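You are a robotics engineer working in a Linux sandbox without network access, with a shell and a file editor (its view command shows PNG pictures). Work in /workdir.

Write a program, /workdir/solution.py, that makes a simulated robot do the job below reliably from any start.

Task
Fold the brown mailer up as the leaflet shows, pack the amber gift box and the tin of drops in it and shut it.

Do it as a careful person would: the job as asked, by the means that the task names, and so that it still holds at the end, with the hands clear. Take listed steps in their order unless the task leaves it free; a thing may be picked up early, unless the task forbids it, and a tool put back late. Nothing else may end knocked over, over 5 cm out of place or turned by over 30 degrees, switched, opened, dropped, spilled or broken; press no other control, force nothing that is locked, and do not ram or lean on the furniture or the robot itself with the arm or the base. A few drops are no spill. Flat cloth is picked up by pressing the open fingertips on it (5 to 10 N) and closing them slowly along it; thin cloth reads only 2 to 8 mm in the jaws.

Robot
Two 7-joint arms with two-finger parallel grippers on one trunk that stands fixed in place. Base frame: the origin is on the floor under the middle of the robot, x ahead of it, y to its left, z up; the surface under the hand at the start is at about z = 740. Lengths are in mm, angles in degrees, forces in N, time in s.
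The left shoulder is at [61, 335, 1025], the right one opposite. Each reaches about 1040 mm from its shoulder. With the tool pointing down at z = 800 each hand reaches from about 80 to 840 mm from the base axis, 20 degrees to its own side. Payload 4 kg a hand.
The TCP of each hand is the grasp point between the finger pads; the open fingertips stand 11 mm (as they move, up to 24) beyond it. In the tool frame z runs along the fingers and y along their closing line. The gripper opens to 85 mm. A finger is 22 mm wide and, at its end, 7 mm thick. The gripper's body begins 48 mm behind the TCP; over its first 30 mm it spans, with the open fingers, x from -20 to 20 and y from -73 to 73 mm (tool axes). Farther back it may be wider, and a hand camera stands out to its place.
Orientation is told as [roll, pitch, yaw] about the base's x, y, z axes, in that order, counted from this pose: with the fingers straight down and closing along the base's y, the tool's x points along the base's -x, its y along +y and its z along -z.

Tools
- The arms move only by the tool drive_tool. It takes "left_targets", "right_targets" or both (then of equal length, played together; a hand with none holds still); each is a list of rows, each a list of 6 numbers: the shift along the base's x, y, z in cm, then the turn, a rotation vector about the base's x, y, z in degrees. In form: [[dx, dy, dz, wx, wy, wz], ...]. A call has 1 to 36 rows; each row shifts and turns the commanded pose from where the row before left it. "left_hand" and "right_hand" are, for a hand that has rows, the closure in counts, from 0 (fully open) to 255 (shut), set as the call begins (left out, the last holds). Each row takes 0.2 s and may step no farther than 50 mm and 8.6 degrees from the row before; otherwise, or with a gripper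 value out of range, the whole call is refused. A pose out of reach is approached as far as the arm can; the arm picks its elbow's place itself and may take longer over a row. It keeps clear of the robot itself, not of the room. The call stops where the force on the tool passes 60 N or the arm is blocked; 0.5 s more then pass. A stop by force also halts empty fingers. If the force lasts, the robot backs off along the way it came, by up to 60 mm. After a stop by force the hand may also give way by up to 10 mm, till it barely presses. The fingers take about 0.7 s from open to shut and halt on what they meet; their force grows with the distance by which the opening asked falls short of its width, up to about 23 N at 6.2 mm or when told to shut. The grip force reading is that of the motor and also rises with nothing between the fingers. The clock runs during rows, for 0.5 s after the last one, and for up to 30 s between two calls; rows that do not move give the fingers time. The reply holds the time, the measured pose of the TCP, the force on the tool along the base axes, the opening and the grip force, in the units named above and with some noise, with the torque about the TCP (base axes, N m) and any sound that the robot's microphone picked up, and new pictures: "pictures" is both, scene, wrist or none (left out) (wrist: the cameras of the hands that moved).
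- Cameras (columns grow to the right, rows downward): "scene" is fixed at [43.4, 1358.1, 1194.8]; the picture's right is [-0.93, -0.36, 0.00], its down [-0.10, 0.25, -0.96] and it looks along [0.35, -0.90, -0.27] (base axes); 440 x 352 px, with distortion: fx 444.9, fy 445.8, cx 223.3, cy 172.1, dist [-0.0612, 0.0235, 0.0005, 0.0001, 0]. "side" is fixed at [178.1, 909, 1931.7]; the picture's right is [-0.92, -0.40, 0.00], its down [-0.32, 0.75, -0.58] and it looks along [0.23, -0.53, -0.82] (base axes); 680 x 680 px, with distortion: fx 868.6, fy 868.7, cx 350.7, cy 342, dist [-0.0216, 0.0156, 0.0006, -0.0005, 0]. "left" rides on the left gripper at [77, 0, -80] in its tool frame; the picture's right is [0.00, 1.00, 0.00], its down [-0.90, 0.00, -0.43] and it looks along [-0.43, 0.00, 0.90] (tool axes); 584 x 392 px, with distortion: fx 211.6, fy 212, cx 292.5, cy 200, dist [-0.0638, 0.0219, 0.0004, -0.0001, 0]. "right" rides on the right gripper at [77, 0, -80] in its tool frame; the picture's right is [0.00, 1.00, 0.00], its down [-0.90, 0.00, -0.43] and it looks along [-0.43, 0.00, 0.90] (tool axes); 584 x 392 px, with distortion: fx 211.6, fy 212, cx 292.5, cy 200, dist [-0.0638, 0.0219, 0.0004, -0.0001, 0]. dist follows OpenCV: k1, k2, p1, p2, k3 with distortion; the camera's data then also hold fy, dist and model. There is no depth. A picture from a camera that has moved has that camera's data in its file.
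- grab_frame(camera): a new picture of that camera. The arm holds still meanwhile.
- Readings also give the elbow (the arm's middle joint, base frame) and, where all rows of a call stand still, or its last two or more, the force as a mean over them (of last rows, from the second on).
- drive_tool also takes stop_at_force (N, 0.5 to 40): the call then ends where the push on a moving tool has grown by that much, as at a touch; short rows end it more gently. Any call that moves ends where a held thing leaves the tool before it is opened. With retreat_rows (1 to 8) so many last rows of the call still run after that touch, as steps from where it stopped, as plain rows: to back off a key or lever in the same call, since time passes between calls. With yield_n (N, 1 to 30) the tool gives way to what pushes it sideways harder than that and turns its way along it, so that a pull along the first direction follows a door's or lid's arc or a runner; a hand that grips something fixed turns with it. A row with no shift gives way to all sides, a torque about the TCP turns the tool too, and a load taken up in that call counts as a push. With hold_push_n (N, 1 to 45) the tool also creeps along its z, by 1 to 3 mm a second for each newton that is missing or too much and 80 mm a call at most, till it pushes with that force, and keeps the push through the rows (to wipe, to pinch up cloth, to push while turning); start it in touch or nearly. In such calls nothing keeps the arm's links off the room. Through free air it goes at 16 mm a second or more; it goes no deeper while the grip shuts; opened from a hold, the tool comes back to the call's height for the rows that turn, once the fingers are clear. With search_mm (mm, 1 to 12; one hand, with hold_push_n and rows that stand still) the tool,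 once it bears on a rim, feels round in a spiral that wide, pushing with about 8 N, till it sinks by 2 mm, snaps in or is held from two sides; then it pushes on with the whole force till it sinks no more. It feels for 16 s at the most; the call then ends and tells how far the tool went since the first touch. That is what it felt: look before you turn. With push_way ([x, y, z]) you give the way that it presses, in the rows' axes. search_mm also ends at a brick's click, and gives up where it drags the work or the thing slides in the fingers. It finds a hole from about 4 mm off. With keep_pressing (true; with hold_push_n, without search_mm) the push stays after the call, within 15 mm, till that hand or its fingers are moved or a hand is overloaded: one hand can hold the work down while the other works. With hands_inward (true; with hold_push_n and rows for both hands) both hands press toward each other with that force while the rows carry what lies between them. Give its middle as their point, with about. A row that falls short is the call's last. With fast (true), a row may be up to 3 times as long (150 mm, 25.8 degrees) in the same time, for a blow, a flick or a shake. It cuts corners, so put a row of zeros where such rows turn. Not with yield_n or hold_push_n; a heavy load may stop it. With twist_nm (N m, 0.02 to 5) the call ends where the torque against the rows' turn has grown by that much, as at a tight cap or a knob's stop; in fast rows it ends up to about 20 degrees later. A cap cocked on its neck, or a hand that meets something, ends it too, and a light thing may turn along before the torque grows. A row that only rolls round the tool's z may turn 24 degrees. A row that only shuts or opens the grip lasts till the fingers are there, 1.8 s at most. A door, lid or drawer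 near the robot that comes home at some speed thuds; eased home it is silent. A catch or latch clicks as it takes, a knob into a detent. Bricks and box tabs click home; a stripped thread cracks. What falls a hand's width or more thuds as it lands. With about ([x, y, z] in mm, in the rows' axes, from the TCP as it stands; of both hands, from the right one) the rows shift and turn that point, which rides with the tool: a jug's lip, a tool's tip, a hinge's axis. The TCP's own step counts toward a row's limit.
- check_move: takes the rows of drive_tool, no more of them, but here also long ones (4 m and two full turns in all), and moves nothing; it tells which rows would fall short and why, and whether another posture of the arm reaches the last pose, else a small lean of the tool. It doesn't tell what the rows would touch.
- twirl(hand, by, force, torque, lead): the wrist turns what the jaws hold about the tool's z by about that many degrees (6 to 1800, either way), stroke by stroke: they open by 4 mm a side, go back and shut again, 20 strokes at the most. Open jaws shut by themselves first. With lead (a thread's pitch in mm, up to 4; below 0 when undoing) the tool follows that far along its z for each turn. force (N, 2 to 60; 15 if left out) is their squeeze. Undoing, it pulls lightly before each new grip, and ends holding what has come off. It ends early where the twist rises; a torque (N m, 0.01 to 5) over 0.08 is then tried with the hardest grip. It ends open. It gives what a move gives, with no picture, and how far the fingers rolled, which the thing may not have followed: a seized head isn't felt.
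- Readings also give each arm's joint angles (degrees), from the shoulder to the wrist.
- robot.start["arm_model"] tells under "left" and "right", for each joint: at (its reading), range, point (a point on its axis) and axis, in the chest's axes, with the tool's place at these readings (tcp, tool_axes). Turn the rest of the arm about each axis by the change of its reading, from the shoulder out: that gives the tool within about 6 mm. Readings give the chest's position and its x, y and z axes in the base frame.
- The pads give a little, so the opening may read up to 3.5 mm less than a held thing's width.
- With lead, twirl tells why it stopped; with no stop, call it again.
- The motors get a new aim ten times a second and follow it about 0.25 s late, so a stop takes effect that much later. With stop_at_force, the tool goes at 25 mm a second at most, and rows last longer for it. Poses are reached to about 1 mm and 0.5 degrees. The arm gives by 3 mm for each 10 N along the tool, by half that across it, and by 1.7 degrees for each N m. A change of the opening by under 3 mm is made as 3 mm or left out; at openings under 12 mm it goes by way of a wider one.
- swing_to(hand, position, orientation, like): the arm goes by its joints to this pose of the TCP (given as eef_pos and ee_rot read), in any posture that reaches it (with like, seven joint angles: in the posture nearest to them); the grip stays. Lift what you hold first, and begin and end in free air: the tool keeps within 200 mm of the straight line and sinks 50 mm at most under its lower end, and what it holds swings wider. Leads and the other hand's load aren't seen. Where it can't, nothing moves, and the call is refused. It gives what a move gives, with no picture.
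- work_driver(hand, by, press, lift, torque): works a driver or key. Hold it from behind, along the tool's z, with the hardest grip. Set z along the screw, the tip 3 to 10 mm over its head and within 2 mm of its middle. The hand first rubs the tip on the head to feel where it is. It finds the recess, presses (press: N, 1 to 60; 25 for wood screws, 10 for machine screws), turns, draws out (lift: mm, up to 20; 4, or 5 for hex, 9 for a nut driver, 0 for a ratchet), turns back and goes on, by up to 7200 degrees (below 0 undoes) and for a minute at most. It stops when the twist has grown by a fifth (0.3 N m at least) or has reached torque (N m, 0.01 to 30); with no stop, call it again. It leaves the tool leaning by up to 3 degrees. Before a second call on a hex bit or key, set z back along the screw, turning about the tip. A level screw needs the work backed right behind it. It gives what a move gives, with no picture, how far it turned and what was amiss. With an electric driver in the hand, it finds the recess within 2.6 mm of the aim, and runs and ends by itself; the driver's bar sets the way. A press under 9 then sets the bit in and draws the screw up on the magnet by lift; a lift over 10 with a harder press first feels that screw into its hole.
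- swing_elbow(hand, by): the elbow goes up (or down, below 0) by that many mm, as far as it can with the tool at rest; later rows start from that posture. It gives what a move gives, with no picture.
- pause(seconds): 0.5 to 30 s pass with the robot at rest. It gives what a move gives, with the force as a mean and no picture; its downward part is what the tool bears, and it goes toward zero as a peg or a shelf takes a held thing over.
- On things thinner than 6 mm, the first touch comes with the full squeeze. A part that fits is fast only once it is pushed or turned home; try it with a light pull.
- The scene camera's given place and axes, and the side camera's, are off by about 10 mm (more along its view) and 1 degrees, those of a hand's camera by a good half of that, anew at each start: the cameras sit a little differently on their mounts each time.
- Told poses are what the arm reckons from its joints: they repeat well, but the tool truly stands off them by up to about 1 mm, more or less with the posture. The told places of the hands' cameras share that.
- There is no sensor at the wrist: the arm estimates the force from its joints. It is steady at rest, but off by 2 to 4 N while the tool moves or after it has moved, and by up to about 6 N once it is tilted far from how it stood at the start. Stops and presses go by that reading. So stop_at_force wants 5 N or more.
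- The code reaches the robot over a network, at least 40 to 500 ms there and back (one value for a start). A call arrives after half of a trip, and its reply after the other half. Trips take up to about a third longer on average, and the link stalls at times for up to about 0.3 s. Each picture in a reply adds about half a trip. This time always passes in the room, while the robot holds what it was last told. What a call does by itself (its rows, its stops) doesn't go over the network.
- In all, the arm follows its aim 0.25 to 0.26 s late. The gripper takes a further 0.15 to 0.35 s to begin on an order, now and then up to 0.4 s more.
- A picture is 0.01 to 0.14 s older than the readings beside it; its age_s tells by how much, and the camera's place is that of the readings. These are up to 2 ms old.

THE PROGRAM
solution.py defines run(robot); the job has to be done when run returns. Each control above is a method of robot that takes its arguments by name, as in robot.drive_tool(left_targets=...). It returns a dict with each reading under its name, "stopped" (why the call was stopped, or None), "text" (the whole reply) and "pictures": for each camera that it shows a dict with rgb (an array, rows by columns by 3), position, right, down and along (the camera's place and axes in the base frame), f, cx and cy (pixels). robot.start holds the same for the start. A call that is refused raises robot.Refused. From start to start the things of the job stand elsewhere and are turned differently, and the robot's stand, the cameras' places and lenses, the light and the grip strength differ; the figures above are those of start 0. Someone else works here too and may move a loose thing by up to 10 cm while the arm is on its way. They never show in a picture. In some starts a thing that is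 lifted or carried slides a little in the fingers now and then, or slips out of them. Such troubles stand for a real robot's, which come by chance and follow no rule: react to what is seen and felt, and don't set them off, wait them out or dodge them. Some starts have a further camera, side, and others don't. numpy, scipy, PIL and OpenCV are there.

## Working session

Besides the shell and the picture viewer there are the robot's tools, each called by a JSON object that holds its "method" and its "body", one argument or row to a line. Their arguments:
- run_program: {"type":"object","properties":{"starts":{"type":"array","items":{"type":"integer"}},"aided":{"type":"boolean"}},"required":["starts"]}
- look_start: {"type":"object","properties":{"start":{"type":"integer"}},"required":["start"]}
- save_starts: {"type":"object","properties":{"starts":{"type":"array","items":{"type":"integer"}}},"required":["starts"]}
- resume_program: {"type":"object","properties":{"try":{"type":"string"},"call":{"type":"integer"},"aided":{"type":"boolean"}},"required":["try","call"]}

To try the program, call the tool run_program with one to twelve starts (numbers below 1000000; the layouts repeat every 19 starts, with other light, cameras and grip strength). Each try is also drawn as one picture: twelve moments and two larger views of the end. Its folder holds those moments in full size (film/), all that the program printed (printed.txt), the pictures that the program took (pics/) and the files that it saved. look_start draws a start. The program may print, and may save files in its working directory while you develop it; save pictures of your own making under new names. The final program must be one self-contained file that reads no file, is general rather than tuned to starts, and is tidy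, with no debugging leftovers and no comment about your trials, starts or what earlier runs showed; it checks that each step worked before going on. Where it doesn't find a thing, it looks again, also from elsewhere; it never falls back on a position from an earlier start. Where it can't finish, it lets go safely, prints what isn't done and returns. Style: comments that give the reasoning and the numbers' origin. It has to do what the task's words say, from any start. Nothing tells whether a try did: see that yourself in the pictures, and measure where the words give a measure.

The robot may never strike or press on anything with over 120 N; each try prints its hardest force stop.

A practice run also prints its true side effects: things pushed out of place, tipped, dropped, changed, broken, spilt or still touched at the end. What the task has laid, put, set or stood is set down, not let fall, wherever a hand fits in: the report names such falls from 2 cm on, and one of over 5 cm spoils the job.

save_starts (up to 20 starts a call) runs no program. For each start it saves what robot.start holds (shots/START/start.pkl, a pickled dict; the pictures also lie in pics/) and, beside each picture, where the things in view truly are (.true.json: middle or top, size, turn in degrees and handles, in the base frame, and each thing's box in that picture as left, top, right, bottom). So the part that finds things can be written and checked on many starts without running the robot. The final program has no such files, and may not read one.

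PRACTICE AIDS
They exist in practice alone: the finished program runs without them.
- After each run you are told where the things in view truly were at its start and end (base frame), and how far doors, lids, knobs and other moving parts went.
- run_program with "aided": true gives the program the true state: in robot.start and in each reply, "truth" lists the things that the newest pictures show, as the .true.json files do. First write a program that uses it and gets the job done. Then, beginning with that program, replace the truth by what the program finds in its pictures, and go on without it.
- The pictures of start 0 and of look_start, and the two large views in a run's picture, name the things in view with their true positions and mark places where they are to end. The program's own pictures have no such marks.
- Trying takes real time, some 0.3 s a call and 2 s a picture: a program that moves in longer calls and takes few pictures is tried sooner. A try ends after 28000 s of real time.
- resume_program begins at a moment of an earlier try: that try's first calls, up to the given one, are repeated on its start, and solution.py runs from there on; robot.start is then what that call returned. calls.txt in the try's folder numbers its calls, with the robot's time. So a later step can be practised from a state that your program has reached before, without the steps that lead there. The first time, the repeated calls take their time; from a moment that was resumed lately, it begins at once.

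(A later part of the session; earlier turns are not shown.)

```bash
cd /workdir; sed -n 700,1030p fin/prog.py
```

```text
            views = views[-6:]
            mailer = search(views, Mailer(460, 0), 300, 25, range(0, 360, 12))
            mailer = search(views, mailer, 24, 8, range(-9, 10, 3))
            mailer, agreement = fit(views, mailer, mounts=list(self.mounts.values()))
            if agreement > 0.85:
                break
        else:
            raise Failed('the blank was not found')
        self.mailer, self.room = mailer, Room(views, mailer)
        # The y at which the work is done. The right arm needs 590 mm between it and the windbreak;
        # beyond 80 it no longer reaches the lid.
        self.lane = float(np.clip(self.room.right + 590, 45, 80))
        for item in (GIFT_BOX, TIN):
            self.spot(item, views)

    def spot(self, item, views, near=None):
        """Note where an item stands on the table: anywhere, or within 140 mm of near."""
        room = self.room
        box = (room.near, room.far, room.right, room.left)
        if near is not None:
            box = (near[0] - 140, near[0] + 140, near[1] - 140, near[1] + 140)
        place = item.find(views, box, lambda x, y: room.holds(x, y, 10))
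        if place is not None:
            self.places[item] = place
        return place is not None

    def until(self, what, done, act, *doubtful, tries=3):
        """Act and look until a step is done."""
        for _ in range(tries):
            if done():
                return
            try:
                act()
            except Failed as trouble:
                print('%s: %s' % (what, trouble))
                self.let_go()
            self.look(*doubtful)
        if not done():
            raise Failed(what + ' did not work')

    def fold_until(self, what, panel, angle, act, tries=3):
        self.until(what, lambda: self.mailer.fold[panel] >= angle, act, panel, tries=tries)

    # ---- the items

    def grasp_pose(self, item, x, y, yaw, height, lean=12):
        """Jaws across an item that is height over the table, their tips 7 mm over its foot. The lean
        keeps the hand clear of the upright lid when it sets the item down."""
        return leaning((x, y, TABLE + height + 7 + tip_reach(item.width)), yaw, lean)

    def over_item(self, item, height):
        """The gift box is taken across its width, the tin with the camera away from the windbreak.
        Close to the shoulder the hand has to turn round, or lean further, for the elbow to fold enough."""
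        h, (x, y, turn) = item.hand, self.places[item]
        spin = (-h * turn - 15) % 180 + 15
        spins = (90, 180) if item.is_round else [s for s in (spin, spin + 180) if s < 290]
        poses = [self.grasp_pose(item, x, y, -h * s, 0, lean) for lean in (12, 20, 28) for s in spins]
        return raised(min(poses, key=lambda pose: max(138, posture(h, pose, 15)[0][3])), height)

    def seek(self, item):
        """Find an item on the table: in the last views, from over its last place, or along its side."""
        h, room = item.hand, self.room
        if self.spot(item, self.views, self.places.get(item)):
            return
        stations = [self.places[item][:2]] if item in self.places else []
        stations += [(x, self.lane - h * side) for side in (300, 480) for x in (380, 560)]
        for x, y in stations:
            pose = leaning((np.clip(x, 330, 600), np.clip(y, room.right + 220, 640), TABLE + 300), -h * 90, -15)
            self.arms.move({h: [raised(self.arms.aim[h], pose[2] - self.arms.aim[h][2])]}, fast=True)
            self.arms.swing(h, pose, 10)
            if self.spot(item, self.take_views(self.robot.grab_frame(camera=NAME[h])['pictures'])):
                return
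        raise Failed('the %s was not found' % item.name)

    def pick(self, item):
        h, arms = item.hand, self.arms
        self.holder = -h
        self.seek(item)
        high = self.over_item(item, 170)
        arms.move({h: [vec(*(0.4 * arms.aim[h][:2] + 0.6 * high[:2]), TABLE + 260, *arms.aim[h][3:])]}, {h: OPEN}, fast=True)
        arms.swing(h, high, 15)
        # Someone may move it meanwhile: close in until a look from just over it finds it where expected.
        for height in (150, 60, 60, 60):
            expected = self.places[item]
            arms.move({h: [self.over_item(item, height)]}, pictures='wrist')
            if not self.spot(item, self.take_views(arms.reply['pictures']), expected):
                raise Failed('the %s is no longer there' % item.name)
            if height < 100 and np.linalg.norm((self.places[item] - expected)[:2]) < 8:
                break
        arms.move({h: [self.over_item(item, 32)]})
        arms.move({h: [self.over_item(item, 0)]}, stop_at_force=12)
        # 5 mm short of its width: a firm hold that does not crush, and a reading that tells it is there.
        arms.set_jaws(h, item.width - 5, 5)
        self.check_held(item)
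        arms.carrying = True

    def check_held(self, item):
        if not -3.5 < self.arms.opening(item.hand) - item.width < 4:
            raise Failed('the jaws read %.1f mm on the %s' % (self.arms.opening(item.hand), item.name))

    def set_down(self, item, pose):
        h, arms = item.hand, self.arms
        arms.move({h: [raised(pose, 8)]})
        self.check_held(item)
        arms.move({h: [raised(pose, -1)]}, step=5)
        arms.carrying = False
        arms.set_jaws(h, item.width + 9, 4)
        arms.move({h: [raised(pose, 90)]})

    def is_clear(self, x, y, route, margin=0):
        """Whether an item there is out of the way of the hands, which reach 340 mm to each side at
        table height, and of the mailer along its route."""
        rims = np.vstack([mailer.rims()[0][::3, :2] for mailer in route])
        return abs(y - self.lane) > 400 + margin and np.linalg.norm(rims - (x, y), axis=1).min() > 70 + margin

    def make_room(self, route):
        """Stand the items aside where they are in the way."""
        room = self.room
        for item in (GIFT_BOX, TIN):
            if item in self.places:
                self.spot(item, self.views, self.places[item])
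            spots = [(x, self.lane - item.hand * side) for x in range(400, 601, 50) for side in range(430, 700, 40)]
            spots = [p for p in spots if room.holds(*p, 110) and self.is_clear(*p, route, 20)]

            def done():
                return not spots or item in self.places and self.is_clear(*self.places[item][:2], route)

            def stand_aside():
                self.pick(item)
                x, y = min(spots, key=lambda p: np.linalg.norm(p - self.places[item][:2]))
                held = self.arms.aim[item.hand]
                pose = vec(x, y, *held[2:])
                self.arms.move({item.hand: [raised(held, 15), raised(pose, 15)]})
                self.set_down(item, pose)
                self.places[item][:2] = x, y

            self.until('standing the %s aside' % item.name, done, stand_aside, tries=4)

    def inside(self, item):
        """Where the last views show an item in the mailer: (a, v, turn against its length), or None."""
        m, h = self.mailer, item.hand

        def local(x, y):
            u, v = rot(0, 0, 90 - m.turn)[:2, :2] @ np.array([np.ravel(x) - m.x, np.ravel(y) - m.y])
            return u.reshape(np.shape(x)), v.reshape(np.shape(x))

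        def on_floor(x, y):
            u, v = local(x, y)
            return (np.abs(u) < 80) & (np.abs(v) < 45)

        place = item.find(self.views, (m.x - 60, m.x + 60, m.y - 90, m.y + 90), on_floor, floor=3)
        if place is not None:
            u, v = local(*place[:2])
            return vec(h * u, v, place[2] - m.turn)

    def pack(self, item):
        """Carry an item in, low until the side wall so that a slip does no harm, and see that it lies
        clear of where the wings and the tuck go. One that slipped inside is slid to its place."""
        h, arms = item.hand, self.arms

        def held_at(a, v, height):
            return self.grasp_pose(item, *self.mailer.at(h, a, v, 0)[:2], self.mailer.turn, height)

        def carry_in():
            self.pick(item)
            a, v = item.place
            arms.move({h: [raised(arms.aim[h], 15), held_at(200, -15, 15), held_at(165, -15, 90), held_at(a, v - 12, 90),
                           held_at(a, v, 60)]})
            self.set_down(item, held_at(a, v, 3))

        def slide(a, v):
            lean = np.clip(-a / 4, -18, 18), np.clip(-v / 2.5 - 8, -22, 8)
            arms.move({h: [self.pose(h, a, -10, 130, *lean)]}, {h: SHUT})
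            arms.move({h: [self.pose(h, a, v, 45, *lean), self.pose(h, a, v, item.height - 1, *lean)]}, step=12)
            arms.move({h: [self.pose(h, *item.place, item.height - 1, *lean)]}, step=8)
            arms.rise(h, 90)

        for _ in range(5):
            found = None
            try:
                if item in self.packed:
                    arms.move({h: [raised(arms.aim[h], max(0, TABLE + 130 - arms.aim[h][2])), held_at(30, -20, 130)]},
                              {h: OPEN}, pictures='wrist')
                    self.take_views(arms.reply['pictures'])
                    found = self.inside(item)
                    if found is not None:
                        a, v, turn = found
                        half = (27, 27) if item.is_round else np.abs(rot(0, 0, turn)[:2, :2]) @ (25, 37.5)
                        if abs(a) + half[0] < 92 and v - half[1] > -48:
                            return self.look()
                        slide(a, v)
                        continue
                    self.look()
                # From here on it may be inside, even if it slips on the way.
                self.packed.add(item)
                carry_in()
            except Failed as trouble:
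                print('packing the %s: %s' % (item.name, trouble))
                self.let_go()
                self.look()
        raise Failed('packing the %s did not work' % item.name)

    # ---- bringing the mailer square

    def route(self, x):
        """Places of the mailer on its way to x in the lane, square to the robot. While it turns it
        is kept on the table (a flap may stand 35 mm over the edge) and, before that, off the leaflet's stand."""
        m, route = self.mailer, []
        change = vec(x - m.x, self.lane - m.y, wrap(-m.turn))
        # About 20 mm a row; a degree moves the pressing fingers by 3.7 mm.
        for part in span(0, 1, 20 / max(20, np.linalg.norm(change[:2]), 3.7 * abs(change[2]))):
            place = m.moved(*vec(m.x, m.y, m.turn) + part * change)
            xs = place.rims()[0][:, 0]
            place.x += min(max(0, self.room.near - 35 - xs.min()), self.room.far - 15 - xs.max())
            route.append(place)
        return route

    def drag(self, x):
        """Slide the mailer by two shut hands pressed on flat panels, by up to 65 degrees at a time."""
        m, arms, room = self.mailer, self.arms, self.room
        route = [m] + [place for place in self.route(x) if abs(place.turn - m.turn) < 65]
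        spots = [(-212, 0), (212, 0)]
        if m.fold['back'] < 3:
            spots += [(-135, -95), (135, -95), (-125, 205), (125, 205), (0, 290), (0, -95)]
        tracks = [np.array([place.at(RIGHT, u, v, 0) for place in route]) for u, v in spots]

        def merit(left, right):
            """The hands should stay well apart, over the table, within reach and off the windbreak."""
            both = np.vstack([left, right])
            reach = np.linalg.norm(np.vstack([left - SHOULDER[LEFT], right - SHOULDER[RIGHT]])[:, :2], axis=1)
            excess = (reach.max() - 690, 270 - reach.min(), room.near + 30 - both[:, 0].min(), room.right + 200 - both[:, 1].min())
            return (left - right)[:, 1].min() - 4 * np.maximum(excess, 0).sum()

        tracks = dict(zip(NAME, max(((p, q) for p in tracks for q in tracks), key=lambda pair: merit(*pair))))

        def over(h, point, z):
            return leaning(point + (0, 0, z + SHUT_TIP[2]), -h * 50, 0)

        arms.move({h: [over(h, tracks[h][0], 130), over(h, tracks[h][0], 50)] for h in NAME}, {LEFT: SHUT, RIGHT: SHUT}, fast=True)
        arms.move({h: [over(h, tracks[h][0], 12)] for h in NAME})
        # 5 mm below the card's face gives about 8 N. The card lags the fingers by about 10 mm.
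        arms.move({h: [over(h, tracks[h][0], -2)] for h in NAME}, step=8)
        ends = {h: track[-1] + 10 * unit(track[-1] - track[-2]) for h, track in tracks.items()}
        arms.move({h: [over(h, point, -2) for point in (*tracks[h][1:], ends[h])] for h in NAME})
        arms.move({h: [over(h, ends[h], 40)] for h in NAME})
        self.mailer = route[-1]

    def square_up(self, x):
        def done():
            m, goal = self.mailer, self.route(x)[-1]
            return np.hypot(m.x - goal.x, m.y - goal.y) < 16 and abs(m.turn) < 4

        self.until('bringing the mailer square', done, lambda: self.drag(x), tries=8)

    # ---- back and front walls

    def lid_gap(self):
        """How high the lid stands over the table where a finger is to go under it."""
        return 215 * sin(min(90, self.mailer.fold['back'])) + 148 * sin(self.mailer.fold['lid'])

    def lift_lid(self):
        """No finger gets under flat card. But one pushed sideways against the wing's edge takes it up
        by friction, and the bent creases then leave the lid standing off the table."""
        arms = self.arms

        def at_edge(fold, bite, z=-1):
            r = 180 - 0.95 * bite
            return self.pose(LEFT, 132 - 0.32 * bite, HALF_WIDTH + r * cos(fold), r * sin(fold) + z, spin=19, tip=(11, 0, 24))

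        self.hold_down(RIGHT, -10, 0, 12, 30, meanwhile={LEFT: [at_edge(0, -7, 60)]})
        for bite in (7, 7, 9, 5, 11, 8, 13, 6):
            if self.lid_gap() > 14:
                return
            arms.move({LEFT: [at_edge(0, -7, 30)]}, {LEFT: SHUT})
            arms.move({LEFT: [at_edge(0, -7)]}, step=15)
            arms.move({LEFT: [at_edge(0, bite)]})
            arms.move({LEFT: [at_edge(4, bite), at_edge(10, bite + 1)] + [at_edge(f, bite + 2) for f in (18, 26, 34, 42)]})
            arms.move({LEFT: [at_edge(34, bite + 1), at_edge(26, bite), at_edge(20, 4), at_edge(16, 0), at_edge(14, -10),
                              self.pose(LEFT, 190, 230, 90, spin=19), self.pose(LEFT, 200, 120, 170, spin=19)]})
            self.glance(LEFT, 'back')
        if self.lid_gap() <= 14:
            raise Failed('the lid did not come off the table')

    def fold_back_wall(self):
        """Raise the lid with the back wall, then crease the wall to about 150, which leaves it near 90."""
        arms = self.arms

        def under_lid(fold, a=66, r=215):
            # The hand leans far outward, so that it passes under the lid from the side; at first the
            # card lies on the flank of its fingers, 30 mm over their lowest corner.
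            off = HALF_BOARD + 11 * sin(fold) + (30 if fold < 90 else -5.4) * cos(fold)
            return self.pose(LEFT, a, HALF_WIDTH + r * cos(fold) + off * sin(fold),
                             max(6, HALF_BOARD + r * sin(fold) - off * cos(fold)), 50 - 0.6 * max(0, fold - 90))

        def on_wall(fold, r):
            return self.behind_wall(LEFT, 40, 1, fold, r, 10, 12)

        self.lift_lid()
        self.travel(LEFT, 240, 220, 130, SHUT)
        arms.swing(LEFT, self.pose(LEFT, 200, 285, 110, 50, spin=20), 60)
        arms.move({LEFT: [self.pose(LEFT, 125, 285, 50, 50), under_lid(0, 110)]})
        arms.move({LEFT: [under_lid(0)]}, step=15)
        arms.move({LEFT: [under_lid(f) for f in (*span(0, 80), *span(80, 20, 13))]})
        # The crease is broken now, so the right hand can hold from the side flap, out of the lid's way.
        arms.rise(RIGHT, 50)
        self.hold_down(RIGHT, 205, 0, 14, 35, high=45)
        arms.move({LEFT: [under_lid(f) for f in span(20, 143)]})
        # The lid lies on the base by now and would only bend: push on the wall itself, and give the
        # crease time to set.
        arms.move({LEFT: [on_wall(138, 190), on_wall(133, 100)] + [on_wall(f, 55) for f in (130, 140, 150, 160)]})
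        arms.wait(7)
        arms.move({LEFT: [on_wall(145, 55), on_wall(130, 55), on_wall(133, 100), on_wall(138, 190), under_lid(135)]
                   + [under_lid(f) for f in span(135, 76, 12)] + [under_lid(74, 190), self.pose(LEFT, 260, 60, 150, 15, spin=20)]})
        arms.rise(RIGHT, 60)
        self.mailer.fold.update({'back': 89, 'lid': 6, ('back ear', LEFT): -15, ('back ear', RIGHT): -15})

    def fold_front_wall(self):
        """Pushing the upright lid back rocks the mailer on its back crease and lifts the front wall's
        edge for the left fingers. They crease it to about 145, which leaves it near 85."""
        arms = self.arms

        def on_lid_face(fold):
            v = HALF_WIDTH + 175 * cos(fold) - HALF_BOARD * sin(fold)
            return self.pose(RIGHT, 45, v, HALF_BOARD * (1 + cos(fold)) + 175 * sin(fold), 15, min(-10, 60 - fold), tip=(-11, 0, 24))

        def on_wall(fold):
            out, back = np.interp(fold, [32, 80], [5, 20]), np.interp(fold, [32, 80], [-33, -15])
            a = np.interp(fold, [32, 70], [20, 42])
            if fold > 100:
                return self.behind_wall(LEFT, a, -1, fold, 54, out, back)
            return self.behind_wall(LEFT, a, -1, fold, 68.6, out, back, overlap=np.interp(fold, [32, 60, 100], [22, 19, 14]))
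```

```bash
cd /workdir; sed -n 1030,1360p fin/prog.py
```

```text
            return self.behind_wall(LEFT, a, -1, fold, 68.6, out, back, overlap=np.interp(fold, [32, 60, 100], [22, 19, 14]))

        forward = self.mailer.way(LEFT, 0, -1, 0)
        ready = shifted(on_wall(32), 30 * forward)
        self.holder = RIGHT
        arms.move({RIGHT: [self.pose(RIGHT, 200, -20, 200, 10, spin=10)], LEFT: [self.pose(LEFT, 120, -90, 170, 0, -10, 10)]},
                  {LEFT: SHUT, RIGHT: SHUT}, fast=True)
        arms.swing(RIGHT, self.pose(RIGHT, 150, -20, 190, 15, -15), 35)
        arms.swing(LEFT, raised(ready, 90), 40)
        if self.mailer.fold['front'] < 30:
            arms.move({RIGHT: [on_lid_face(110)] + [on_lid_face(f) for f in span(110, 52)]})
            arms.move({LEFT: [ready, on_wall(32)]})
            arms.move({RIGHT: [on_lid_face(f) for f in span(52, 96)]})
            self.hold_down(RIGHT, -8, 15, 25, 35)
            # Rocking slides the mailer back by about 14 mm and opens the back wall to about 70.
            self.mailer = self.mailer.moved(*self.mailer.at(RIGHT, 0, 14, 0)[:2], self.mailer.turn)
            self.mailer.fold.update(back=70, front=19)
            self.glance(RIGHT)
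        else:
            self.hold_down(RIGHT, -8, 15, 25, 35)
            arms.move({LEFT: [ready, on_wall(32)]})
        arms.move({LEFT: [on_wall(f) for f in span(32, 156)]})
        arms.wait(6)
        arms.move({LEFT: [on_wall(f) for f in span(156, 72, 14)] + [raised(shifted(on_wall(72), 15 * forward), 70)]})
        arms.rise(RIGHT, 80)
        self.mailer.fold.update({'front': 84, ('front ear', LEFT): -9, ('front ear', RIGHT): -9})

    # ---- ears and side walls

    def fold_ears(self, h):
        """Sweep each ear that still stands out round to 170; it springs back to nearly 90."""
        arms, outward = self.arms, self.mailer.way(h, 60, 0, 0)
        self.travel(-h, 110, -10, 170, SHUT)
        arms.swing(-h, self.pose(-h, 100, -10, 130, 15), 25)
        self.hold_down(-h, 35, -5, 15, 30)
        for side, ear, wall, swivel in ((1, 'back ear', 76, 0), (-1, 'front ear', 82, 20)):
            if self.mailer.fold[ear, h] >= 65:
                continue
            # The walls rest a little open while their ears are pushed.
            up_wall, out_of_wall = vec(0, side * cos(wall), sin(wall)), vec(0, side * sin(wall), -cos(wall))

            def on_ear(fold):
                along = cos(fold) * vec(1, 0, 0) - sin(fold) * out_of_wall
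                normal = sin(fold) * vec(1, 0, 0) + cos(fold) * out_of_wall
                point = (vec(EAR_CREASE, side * HALF_WIDTH, HALF_BOARD) + np.interp(fold, [90, 150], [24, 17]) * up_wall
                         + 46 * along + HALF_BOARD * normal)
                if side < 0:
                    lean = np.interp(fold, [0, 90, 170], [15, 28, 15]), np.interp(fold, [0, 120], [0, 3]), 15
                else:   # far outward, to pass under the lid's wing
                    lean = np.interp(fold, [60, 150], [52, 40]), np.interp(fold, [0, 130], [12, -10])
                return self.pose(h, *point, *lean, normal=normal)

            start = shifted(on_ear(0), self.mailer.way(h, 0, side * 40, 0))
            self.travel(h, 250, 0, 160, SHUT)
            arms.swing(h, self.pose(h, 250, 0, 160, *((15, 0, 15) if side < 0 else (45, 10))), swivel)
            arms.move({h: [shifted(raised(start, 50), outward), start]})
            arms.move({h: [on_ear(f) for f in (*span(-20, 172, 18), *span(172, 60, 28))] + [shifted(raised(on_ear(60), 50), outward)]})
            self.mailer.fold[ear, h] = 87
        arms.rise(-h, 80)

    def fold_side(self, h):
        """Raise the outer wall, roll the inner wall over the ears, and click its tabs into their slots."""
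        arms, m, g = self.arms, self.mailer, -h
        outward, across = m.way(h, 1, 0, 0), m.way(RIGHT, 1, 0, 0)
        front = 86 if self.latched else 82

        def at_flap(fold, out, spin, v):
            """The flank of the shut fingers on the free edge of the unbent flap, their tip 14 mm under it."""
            return self.pose(h, HALF_LENGTH + SIDE_FLAP * cos(fold) + HALF_BOARD * sin(fold), v,
                             HALF_BOARD * (1 - cos(fold)) + SIDE_FLAP * sin(fold), out, 0, spin, tip=(0, h * 7 * cos(spin), 10))

        def under_flap(fold):
            return at_flap(fold, 45 - 0.3 * fold, 180, -42)

        def behind_flap(fold):
            return at_flap(fold, 15 * (88 - fold) / 52, 0, -8)

        def on_front(rock=0, fold=front, z=37.5):
            pose = turned(self.pose(g, 72, -HALF_WIDTH, z, 6, 0, 90), m.at(g, 0, -HALF_WIDTH, HALF_BOARD), (90 - fold) * across)
            return turned(pose, m.at(g, 0, HALF_WIDTH, 0), -rock * across)

        def inner_finger(a, z, width):
            return self.pose(h, a, -8, z, tip=(0, h * width / 2, tip_reach(width)))

        ready = shifted(under_flap(9.5), 35 * outward)
        self.holder = g
        self.travel(h, 270, -42, 190, SHUT)
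        arms.swing(h, raised(ready, 90), 0)
        self.travel(g, 110, -80, 170, 45)
        arms.swing(g, on_front(z=131), 30)
        arms.move({g: [on_front(z=80), on_front()]}, step=25)
        self.pinch(g, 'front wall')
        # Rocked back by 18 degrees, the flap's front corner is 35 mm off the table.
        arms.move({g: [on_front(rock) for rock in (6, 12, 18)]})
        arms.move({h: [ready, under_flap(9.5)]})
        arms.move({g: [on_front(12), on_front(6), raised(on_front(), -8)]})
        arms.move({h: [under_flap(f) for f in span(10, 88)]})
        # Front and back walls must stand square, or their ears are too high for the wall top to pass.
        arms.move({g: [raised(on_front(fold=f), -6) for f in span(front, 89)]})
        clear = self.pose(h, 280, -10, 170, 35, 0, 180)
        arms.move({h: [under_flap(f) for f in span(88, 36, 13)] + [clear]})
        if not self.latched:
            def behind_lid(fold, a=88):
                return self.behind_wall(h, a, 1, fold, 160, 45, 10, 180)

            arms.move({h: [behind_lid(58, 220), behind_lid(58)] + [behind_lid(f) for f in span(58, 90.5)]})
            arms.move({h: [behind_lid(70), behind_lid(70, 220), clear]})
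            m.fold.update(front=88, back=88)
        # The flap rests near 45 now. With the camera to the front the hand clears the wing.
        arms.swing(h, raised(shifted(behind_flap(36), 25 * outward), 90), 30)
        arms.move({h: [shifted(behind_flap(36), 10 * outward)] + [behind_flap(f) for f in span(36, 88)]})
        arms.move({h: [inner_finger(118, 116, 46)]})
        arms.set_jaws(h, 46)
        # The inner finger bends the inner wall over and down, round the wall top 70 mm up, while the
        # outer one comes to stand against the outer wall (a = 110.5).
        for a, z in ((99, 112), (83, 103), (72, 85), (65, 70), (65, 54), (65, 42)):
            arms.move({h: [inner_finger(a, z, 46)]}, step=15)
        # The tabs scrape over the base, so the jaws must squeeze low down, right next to them.
        arms.move({h: [inner_finger(76.5, 35, 34)] * 3}, {h: 34})
        arms.move({h: [inner_finger(76.5, 10, 34)]}, step=10)
        arms.move({h: [inner_finger(88.5, 10, 22)] * 4}, {h: 22})
        arms.clicks = 0
        arms.move({h: [inner_finger(98.5, 10, 12)] * 5}, {h: SHUT})
        if not 7 < arms.opening(h) < 12:
            raise Failed('the jaws read %.1f mm on the three layers' % arms.opening(h))
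        arms.set_jaws(h, 36)
        arms.move({h: [self.pose(h, 105, -8, 90)]})
        arms.set_jaws(h, SHUT)
        # About 20 N on the wall top drives the two tabs down into their slots.
        for _ in range(3):
            arms.move({h: [self.pose(h, 105, -8, z) for z in (72, 58, 58, 58)]}, step=7)
            arms.move({h: [self.pose(h, 105, -8, 90)]})
            if arms.clicks >= 2:
                break
        else:
            raise Failed('the tabs did not click')
        arms.move({g: [raised(arms.aim[g], 6)] * 3}, {g: 25})
        arms.move({h: [raised(arms.aim[h], 60)], g: [raised(arms.aim[g], 100)]})
        self.latched.add(h)
        m.fold.update({(name, h): 90 for name in ('outer', 'top', 'inner', 'front ear', 'back ear')}, front=89, back=89)

    # ---- the lid

    def hold_front(self, g, push=5):
        """Pinch the front wall near hand g's end, leaning outward to leave the other hand room, and
        push it down by that many mm (2.5 N each)."""
        pose = turned(self.pose(g, 60, -HALF_WIDTH, 49, 38, 0, 90), self.mailer.at(g, 0, -HALF_WIDTH, HALF_BOARD),
                      self.mailer.way(RIGHT, 3, 0, 0))
        self.holder = g
        self.travel(g, 200, -66, 230, 30)
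        self.arms.swing(g, drawn_back(pose, 90), 22)
        self.arms.move({g: [drawn_back(pose, 40), pose]}, step=25)
        self.pinch(g, 'front wall')
        self.arms.move({g: [raised(pose, -push)]})

    def free_front(self, g, push=5):
        self.arms.move({g: [raised(self.arms.aim[g], push)] * 3}, {g: 25})
        self.arms.move({g: [drawn_back(self.arms.aim[g], 90)]})
        self.arms.sync(g)

    def place_tray(self):
        """Folding the tuck takes a level hand in front of the lid: it needs the tray 525 mm out."""
        x = min(520, self.room.far - 150)

        def slide():
            m = self.mailer
            self.hold_front(RIGHT, 0)
            pose = turned(self.arms.aim[RIGHT], m.at(RIGHT, 0, 0, 0), (0, 0, -m.turn))
            self.arms.move({RIGHT: [shifted(pose, (x - m.x, self.lane - m.y, 0))]}, step=15)
            self.mailer = m.moved(x, self.lane, 0)
            self.free_front(RIGHT, 0)

        def done():
            return abs(self.mailer.x - x) < 18 and abs(self.mailer.y - self.lane) < 25 and abs(self.mailer.turn) < 5

        self.until('placing the tray', done, slide)

    def fold_wing(self, h):
        """Pinch the wing and crease it to about 145; held there, it stays within 5 degrees of square
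        and so goes in past the side wall on its own."""
        arms, begin = self.arms, max(0, self.mailer.fold['wing', h])
        crease, flat = self.mailer.at(h, *on_lid(WING_CREASE, 0)), self.pose(h, *on_lid(WING_CREASE + 27, 72), 45, 0, 90)

        def on_wing(fold, away=0):
            return turned(drawn_back(flat, away), crease, (0, 0, -h * fold))

        self.hold_front(-h)
        self.travel(h, 230, 0, 230, 50)
        arms.swing(h, on_wing(0, 90), 27)
        arms.move({h: [on_wing(f, 90) for f in span(0, begin)] + [on_wing(begin)]})
        self.pinch(h, 'wing')
        arms.move({h: [on_wing(f) for f in span(begin, 156)]})
        arms.wait(8)
        arms.move({h: [on_wing(f) for f in span(156, 90)]})
        arms.move({h: [on_wing(90)] * 2 + [on_wing(90, 70)]}, {h: 22})
        self.mailer.fold.update({('wing', h): 86, 'lid': 0})
        self.free_front(-h)

    def crease_tuck(self):
        """Pinch the tuck from above and turn it to about 95, the lid leaning back to spare the wrist.
        It rests near 55, where a finger from above can push it on."""
        arms, m = self.arms, self.mailer
        across = m.way(RIGHT, 1, 0, 0)

        def on_tuck(fold, lid, r=32):
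            pose = turned(self.pose(RIGHT, *on_lid(60, LID_WIDTH + r), spin=90), m.at(RIGHT, *on_lid(0, LID_WIDTH)), fold * across)
            return turned(pose, m.at(RIGHT, *on_lid(0, 0)), lid * across)

        self.travel(RIGHT, 170, 0, 300, 75)
        arms.swing(RIGHT, on_tuck(0, 2, 100), 45)
        arms.move({RIGHT: [on_tuck(0, 2)]})
        self.pinch(RIGHT, 'tuck flap')
        arms.move({RIGHT: [on_tuck(100 * part, 2 - 14 * part) for part in span(0, 1, 0.09)]})
        arms.wait(5)
        arms.move({RIGHT: [on_tuck(85, -8), on_tuck(70, -4), on_tuck(55, 0)]})
        arms.move({RIGHT: [on_tuck(55, 0)] * 2 + [on_tuck(55, 0, 85)]}, {RIGHT: 30})
        m.fold['tuck'] = 54

    def on_shutting_lid(self, closing, height=0):
        return raised(self.pose(LEFT, *on_lid(25, 62, -HALF_BOARD, closing), 20, 15, 150, normal=(0, 0, 1)), height)

    def shut_lid(self):
        """Hold lid and tuck as a V between the right fingers and bring them down until the tuck is
        behind the front wall; the left hand then takes over. The tuck goes to 130 and no further:
        that is enough to clear the wall, and leaves it the spring that holds the lid shut."""
        arms, m = self.arms, self.mailer
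        across = m.way(RIGHT, 1, 0, 0)

        def astride(fold, width, closing=0, tilt=0):
            """The front finger on the tuck, 42 mm from its crease, the other one behind the lid."""
            point = on_lid(15, LID_WIDTH + 42 * cos(fold) + HALF_BOARD * sin(fold), 42 * sin(fold) - HALF_BOARD * cos(fold))
            pose = shifted(self.pose(RIGHT, *point, spin=90, tip=(0, 0, tip_reach(width))),
                           m.way(RIGHT, 0, width / 2 + np.interp(fold, [80, 110], [5, 0]), 0))
            return turned(turned(pose, m.at(RIGHT, *point), -tilt * across), m.at(RIGHT, *on_lid(0, 0)), closing * across)

        if m.fold['lid'] < 70:
            self.hold_front(LEFT)
            if m.fold['tuck'] < 35:
                self.crease_tuck()
            else:
                self.travel(RIGHT, 170, 0, 300, 60)
                arms.swing(RIGHT, raised(astride(45, 60), 70), 45)
            arms.move({RIGHT: [raised(astride(45, 60), 35)]}, {RIGHT: 60})
            arms.move({RIGHT: [astride(f, 60, np.interp(f, [45, 85, 120], [0, 3, -2])) for f in span(30, 120, 15)]})
            arms.move({RIGHT: [astride(131, 36)] * 3}, {RIGHT: 36})
            self.free_front(LEFT)
            arms.move({LEFT: [self.pose(LEFT, 220, -20, 190, 25, 0, 60)]})
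            arms.move({RIGHT: [raised(astride(131, 36, c, 25 * c / 70), -3) for c in span(0, 70, 6)]})
            arms.move({LEFT: [self.on_shutting_lid(70, 70), self.on_shutting_lid(70, 10)]}, {LEFT: SHUT})
            arms.move({LEFT: [self.on_shutting_lid(71)]})
            # The right fingers leave over the top of the front wall.
            held = arms.aim[RIGHT]
            arms.move({RIGHT: [shifted(drawn_back(held, away), m.way(RIGHT, 0, -forward, 0))
                               for away, forward in ((0, 0), (20, 0), (45, 12), (90, 20))]}, {RIGHT: 46}, step=10)
        else:
            self.travel(LEFT, 120, 0, 200, SHUT)
            arms.swing(LEFT, self.on_shutting_lid(71, 70), 20)
        arms.move({LEFT: [self.on_shutting_lid(c) for c in span(71, 90, 3)] + [self.on_shutting_lid(90, -6)]})
        arms.move({RIGHT: [self.pose(RIGHT, 160, -70, 190, 12, -10, 60)]}, fast=True)
        # Held shut, the lid's own crease sets and pushes back less.
        arms.wait(10)
        arms.move({LEFT: [raised(arms.aim[LEFT], 60)]}, step=10)
        m.fold.update({'lid': 91, 'tuck': 89, 'back': 90, ('wing', LEFT): 89, ('wing', RIGHT): 89})

    def is_shut(self):
        """Seen from low behind, the lid's front edge stands out over the front wall if it is ajar."""
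        if self.mailer.fold['lid'] < 70:
            return False
        self.arms.move({LEFT: [self.pose(LEFT, 110, -10, 130, 0, 10, 170)]}, {LEFT: OPEN}, fast=True)
        seen = self.glance(LEFT, 'lid')
        self.arms.rise(LEFT, 80)
        return seen and self.mailer.fold['lid'] > 86

    # ---- all of it

    def steps(self):
        """The job in the leaflet's order, as (what, action)."""
        def lay_out():
            # Flat, the blank reaches 326 mm behind its middle, and a vertical hand about 700 mm out.
            x = min(440, self.room.far - 350)
            self.make_room([self.mailer] + self.route(x))
            self.square_up(x)

        def front_and_back():
            self.fold_until('folding the back wall', 'back', 72, self.fold_back_wall)
            # With the lid up, the hands need 250 mm behind the middle, and room in front of it.
            self.square_up(min(510, self.room.far - 240))
            self.make_room([self.mailer])
            self.fold_until('folding the front wall', 'front', 70, self.fold_front_wall)

        def ears():
            for h in NAME:
                pair = [('back ear', h), ('front ear', h)]
                self.until('folding the %s ears' % NAME[h], lambda: min(self.mailer.fold[ear] for ear in pair) >= 65,
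                           lambda: self.fold_ears(h), *pair)

        def sides():
            for h in NAME:
                self.make_room([self.mailer])
                self.until('folding the %s side' % NAME[h], lambda: h in self.latched, lambda: self.fold_side(h))
            self.place_tray()

        def wings():
            for h in NAME:
                self.fold_until('folding the %s wing' % NAME[h], ('wing', h), 76, lambda: self.fold_wing(h))

        return [('finding the blank', self.survey), ('laying it square', lay_out),
                ('front and back walls', front_and_back), ('ears', ears), ('side walls', sides),
                ('packing the gift box', lambda: self.pack(GIFT_BOX)), ('packing the tin', lambda: self.pack(TIN)),
                ('wings', wings),
                ('shutting the lid', lambda: self.until('shutting the lid', self.is_shut, self.shut_lid, 'lid', 'tuck'))]


def run(robot):
    job = Job(robot)
    steps = job.steps()
    for number, (what, action) in enumerate(steps):
        try:
            action()
        except (Failed, robot.Refused) as trouble:
            job.let_go()
            print('Stopped: %s. Not done: %s.' % (trouble, '; '.join(name for name, _ in steps[number:])))
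            return
    print('The mailer is folded, packed and shut.')
```

```bash
cd /workdir; cat mkd; cat lg; ls fin sim; ls runs | tail -12; cat ed.py
```

```text
#!/usr/bin/env python3
# mkd crutch [upto [run step]]
import sys,base64,re,glob
a=sys.argv[1:]; res=None
if len(a)>2:
    d=glob.glob('/workdir/runs/'+a[2])[0]; n=int(re.search(r'=== step %s .* call (\d+)'%a[3],open(d+'/log.txt').read()).group(1))
    res=(int(a[3]),base64.b64encode(open(d+'/step%s.pkl'%a[3],'rb').read()).decode(),n); print('resume at call',n)
s=open('/workdir/fin/prog.py').read()+'\nCRUTCH=%s; UPTO=%s; RESUME=%r\n'%(a[0],a[1] if len(a)>1 else 99,res)+open('/workdir/fin/dbg.py').read()
compile(s,'s','exec'); open('/workdir/solution.py','w').write(s)
#!/bin/bash
# newest run's logs
n=$(ls -d /workdir/runs/* | sed 's/.*\///; s/_.*//' | sort -n | tail -1)
for d in /workdir/runs/${n}_*; do echo "== $d"; cat $d/log.txt 2>/dev/null; done
fin:
__pycache__
dbg.py
old
prog.py
prog032.py
sol032.py
tv1.py

sim:
a1.py
arm.py
h.py
ik.py
ks.py
kt.py
pt.py
rep.py
roll.py
rooms.json
t0.py
t1.py
t2.py
t3.py
t4.py
t5.py
t6.py
030_start24
031_start19
031_start29
031_start30
031_start31
031_start37
032_start38
032_start40
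032_start46
032_start49
032_start52
032_start53
class Ed:
    def __init__(s,f='/workdir/fin/prog.py'): s.f=f; s.s=open(f).read()
    def __call__(s,a,b,n=1):
        assert s.s.count(a)==n,(s.s.count(a),a); s.s=s.s.replace(a,b)
    def between(s,a,b,new):
        assert s.s.count(a)==1,(s.s.count(a),a); i=s.s.index(a); j=s.s.index(b,i); s.s=s.s[:i]+new+s.s[j:]
    def __enter__(s): return s
    def __exit__(s,t,*a):
        if t is None: compile(s.s,s.f,'exec'); open(s.f,'w').write(s.s)
```

```bash
cd /workdir; d=$(ls -d runs/032_*40* | head -1); echo $d; ls $d | head -60; cut -c1-260 $d/log.txt | sed -n 20,110p
```

```text
runs/032_start40
calls.txt
d020.pkl
d033.pkl
d039.pkl
d045.pkl
d051.pkl
d057.pkl
d066.pkl
d081.pkl
d099.pkl
d105.pkl
d115.pkl
d120.pkl
d130.pkl
d135.pkl
d150.pkl
d165.pkl
d204.pkl
d240.pkl
d254.pkl
d268.pkl
d287.pkl
d306.pkl
d336.pkl
d338.pkl
film
film.png
jl.txt
log.txt
pics
printed.txt
solution.py
step0.pkl
step1.pkl
step2.pkl
step3.pkl
step4.pkl
step5.pkl
step6.pkl
step7.pkl
step8.pkl
v003.pkl
v004.pkl
v005.pkl
v008.pkl
v009.pkl
v020.pkl
v023.pkl
v024.pkl
v033.pkl
v039.pkl
v045.pkl
v051.pkl
v057.pkl
v066.pkl
v081.pkl
v099.pkl
v105.pkl
v115.pkl
v120.pkl
11 [39] pick:790    w85.2/85.2
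12 [41] pick:792    w49.1/85.2
13 [42] stand_aside:832    w49.1/85.2
14 [43] set_down:802    w49.1/85.2
15 [44] set_down:804    w49.1/85.2
16 [46] set_down:806    w59.5/85.2
17 [48] set_down:807    w59.5/85.2
18 [50] make_room:836    w59.5/85.2
19 [58] make_room:836/swing    w59.5/85.2
20 [59] make_room:836    w59.5/85.2
   SEE True [ 0.5 -1.   0.2] cpu0.1
   SPOT tin True 0.97 [ 415. -326.    0.] ([416.0, -327.0, 750.0], 93.0) cpu0.0
   SPOT tin True 0.97 [ 415. -326.    0.] ([416.0, -327.0, 750.0], 93.0) cpu0.0
21 [61] pick:779    w59.5/85.2
22 [66] pick:780/swing    w59.5/85.2
23 [67] pick:784    w59.5/85.2
   SPOT tin True 0.98 [ 415. -327.    0.] ([416.0, -327.0, 750.0], 93.0) cpu0.0
24 [68] pick:784    w59.5/85.2
   SPOT tin True 0.97 [ 415. -327.    0.] ([416.0, -327.0, 750.0], 93.0) cpu0.0
25 [69] pick:789    w59.5/85.2
26 [71] pick:790    w59.5/85.2
27 [73] pick:792    w59.5/54.0
28 [74] stand_aside:832    w59.5/54.0
29 [75] set_down:802    w59.5/54.0
30 [76] set_down:804    w59.5/54.0
31 [78] set_down:806    w59.5/62.8
32 [79] set_down:807    w59.5/62.8
33 [80] make_room:836    w59.5/62.8
   SEE True [ 1.  -1.1  0.2] cpu0.1
34 [82] drag:938    w0.0/0.0
35 [83] drag:939    w0.0/0.0
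36 [84] drag:941   R14 w0.0/0.0
37 [87] drag:943 @478,75,-81  L10 R9 w0.0/0.0
38 [89] drag:944    w0.0/0.0
39 [91] square_up:952    w0.0/0.0
   SEE True [ 0.2 -1.2 -0.4] cpu0.1
40 [93] drag:938    w0.0/0.0
41 [94] drag:939    w0.0/0.0
42 [95] drag:941   R14 w0.0/0.0
43 [98] drag:943 @475,70,-36  R11 w0.0/0.0
44 [100] drag:944    w0.0/0.0
45 [102] square_up:952    w0.0/0.0
   SEE True [ 0.1 -0.7 -0.3] cpu0.1
46 [104] drag:938    w0.0/0.0
47 [104] drag:939    w0.0/0.0
48 [106] drag:941   L10 R15 w0.0/0.0
49 [108] drag:943 @442,48,-8  L11 R13 w0.0/0.0
50 [108] drag:944    w0.0/0.0
51 [110] square_up:952    w0.0/0.0
   SEE True [-0.3 -0.6 -0.4] cpu0.1
52 [112] drag:938    w0.0/0.0
53 [112] drag:939    w0.0/0.0
54 [113] drag:941   L12 R13 w0.0/0.0
55 [114] drag:943 @442,45,-1  L10 R11 w0.0/0.0
56 [115] drag:944    w0.0/0.0
57 [117] square_up:952    w0.0/0.0
   SEE True [-0.1 -0.7  0.3] cpu0.1
=== step 2 front and back walls call 57
58 [120] hold_down:615    w0.0/0.0
59 [121] hold_down:616   R15 w0.0/0.0
60 [123] hold_down:617   R31 w0.0/0.0
61 [124] lift_lid:973   R31 w0.0/0.0
62 [125] lift_lid:974   R31 w0.0/0.0
63 [126] lift_lid:975   R31 w0.0/0.0
64 [128] lift_lid:976  lid=6 R32 w0.0/0.0
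65 [131] lift_lid:977   R31 w0.0/0.0
66 [131] lift_lid:979/grab_    w-1.0/-1.0
   SEE True [-0.1  1.2  0.1] ?B=2(-0) cpu0.1
67 [133] fold_back_wall:998   R32 w0.0/0.0
68 [135] fold_back_wall:999/swing   R31 w0.0/0.0
69 [136] fold_back_wall:1000   R31 w0.0/0.0
70 [138] fold_back_wall:1001 @442,46,-5  R29 w0.0/0.0
71 [142] fold_back_wall:1002 @444,45,-8 B=22 lid=9 R31 w0.0/0.0
72 [143] fold_back_wall:1004    w0.0/0.0
73 [145] hold_down:615    w0.0/0.0
74 [146] hold_down:616   R17 w0.0/0.0
75 [148] hold_down:617   R36 w0.0/0.0
76 [152] fold_back_wall:1006   R36 w0.0/0.0
77 [155] fold_back_wall:1009   R36 w0.0/0.0
78 [162] fold_back_wall:1010/pause   R36 w0.0/0.0
79 [168] fold_back_wall:1011   R36 w0.0/0.0
80 [169] fold_back_wall:1013    w0.0/0.0
81 [171] fold_until:741    w0.0/0.0
   SEE True [-0.5  0.1  0.4] ?B=24(22) cpu0.2
82 [174] hold_down:615    w0.0/0.0
83 [175] hold_down:616   R15 w0.0/0.0
84 [177] hold_down:617   R33 w0.0/0.0
85 [178] fold_back_wall:998   R31 w0.0/0.0
86 [183] fold_back_wall:999/swing   R31 w0.0/0.0
87 [186] fold_back_wall:1000   R31 w0.0/0.0
88 [187] fold_back_wall:1001   R31 w0.0/0.0
```

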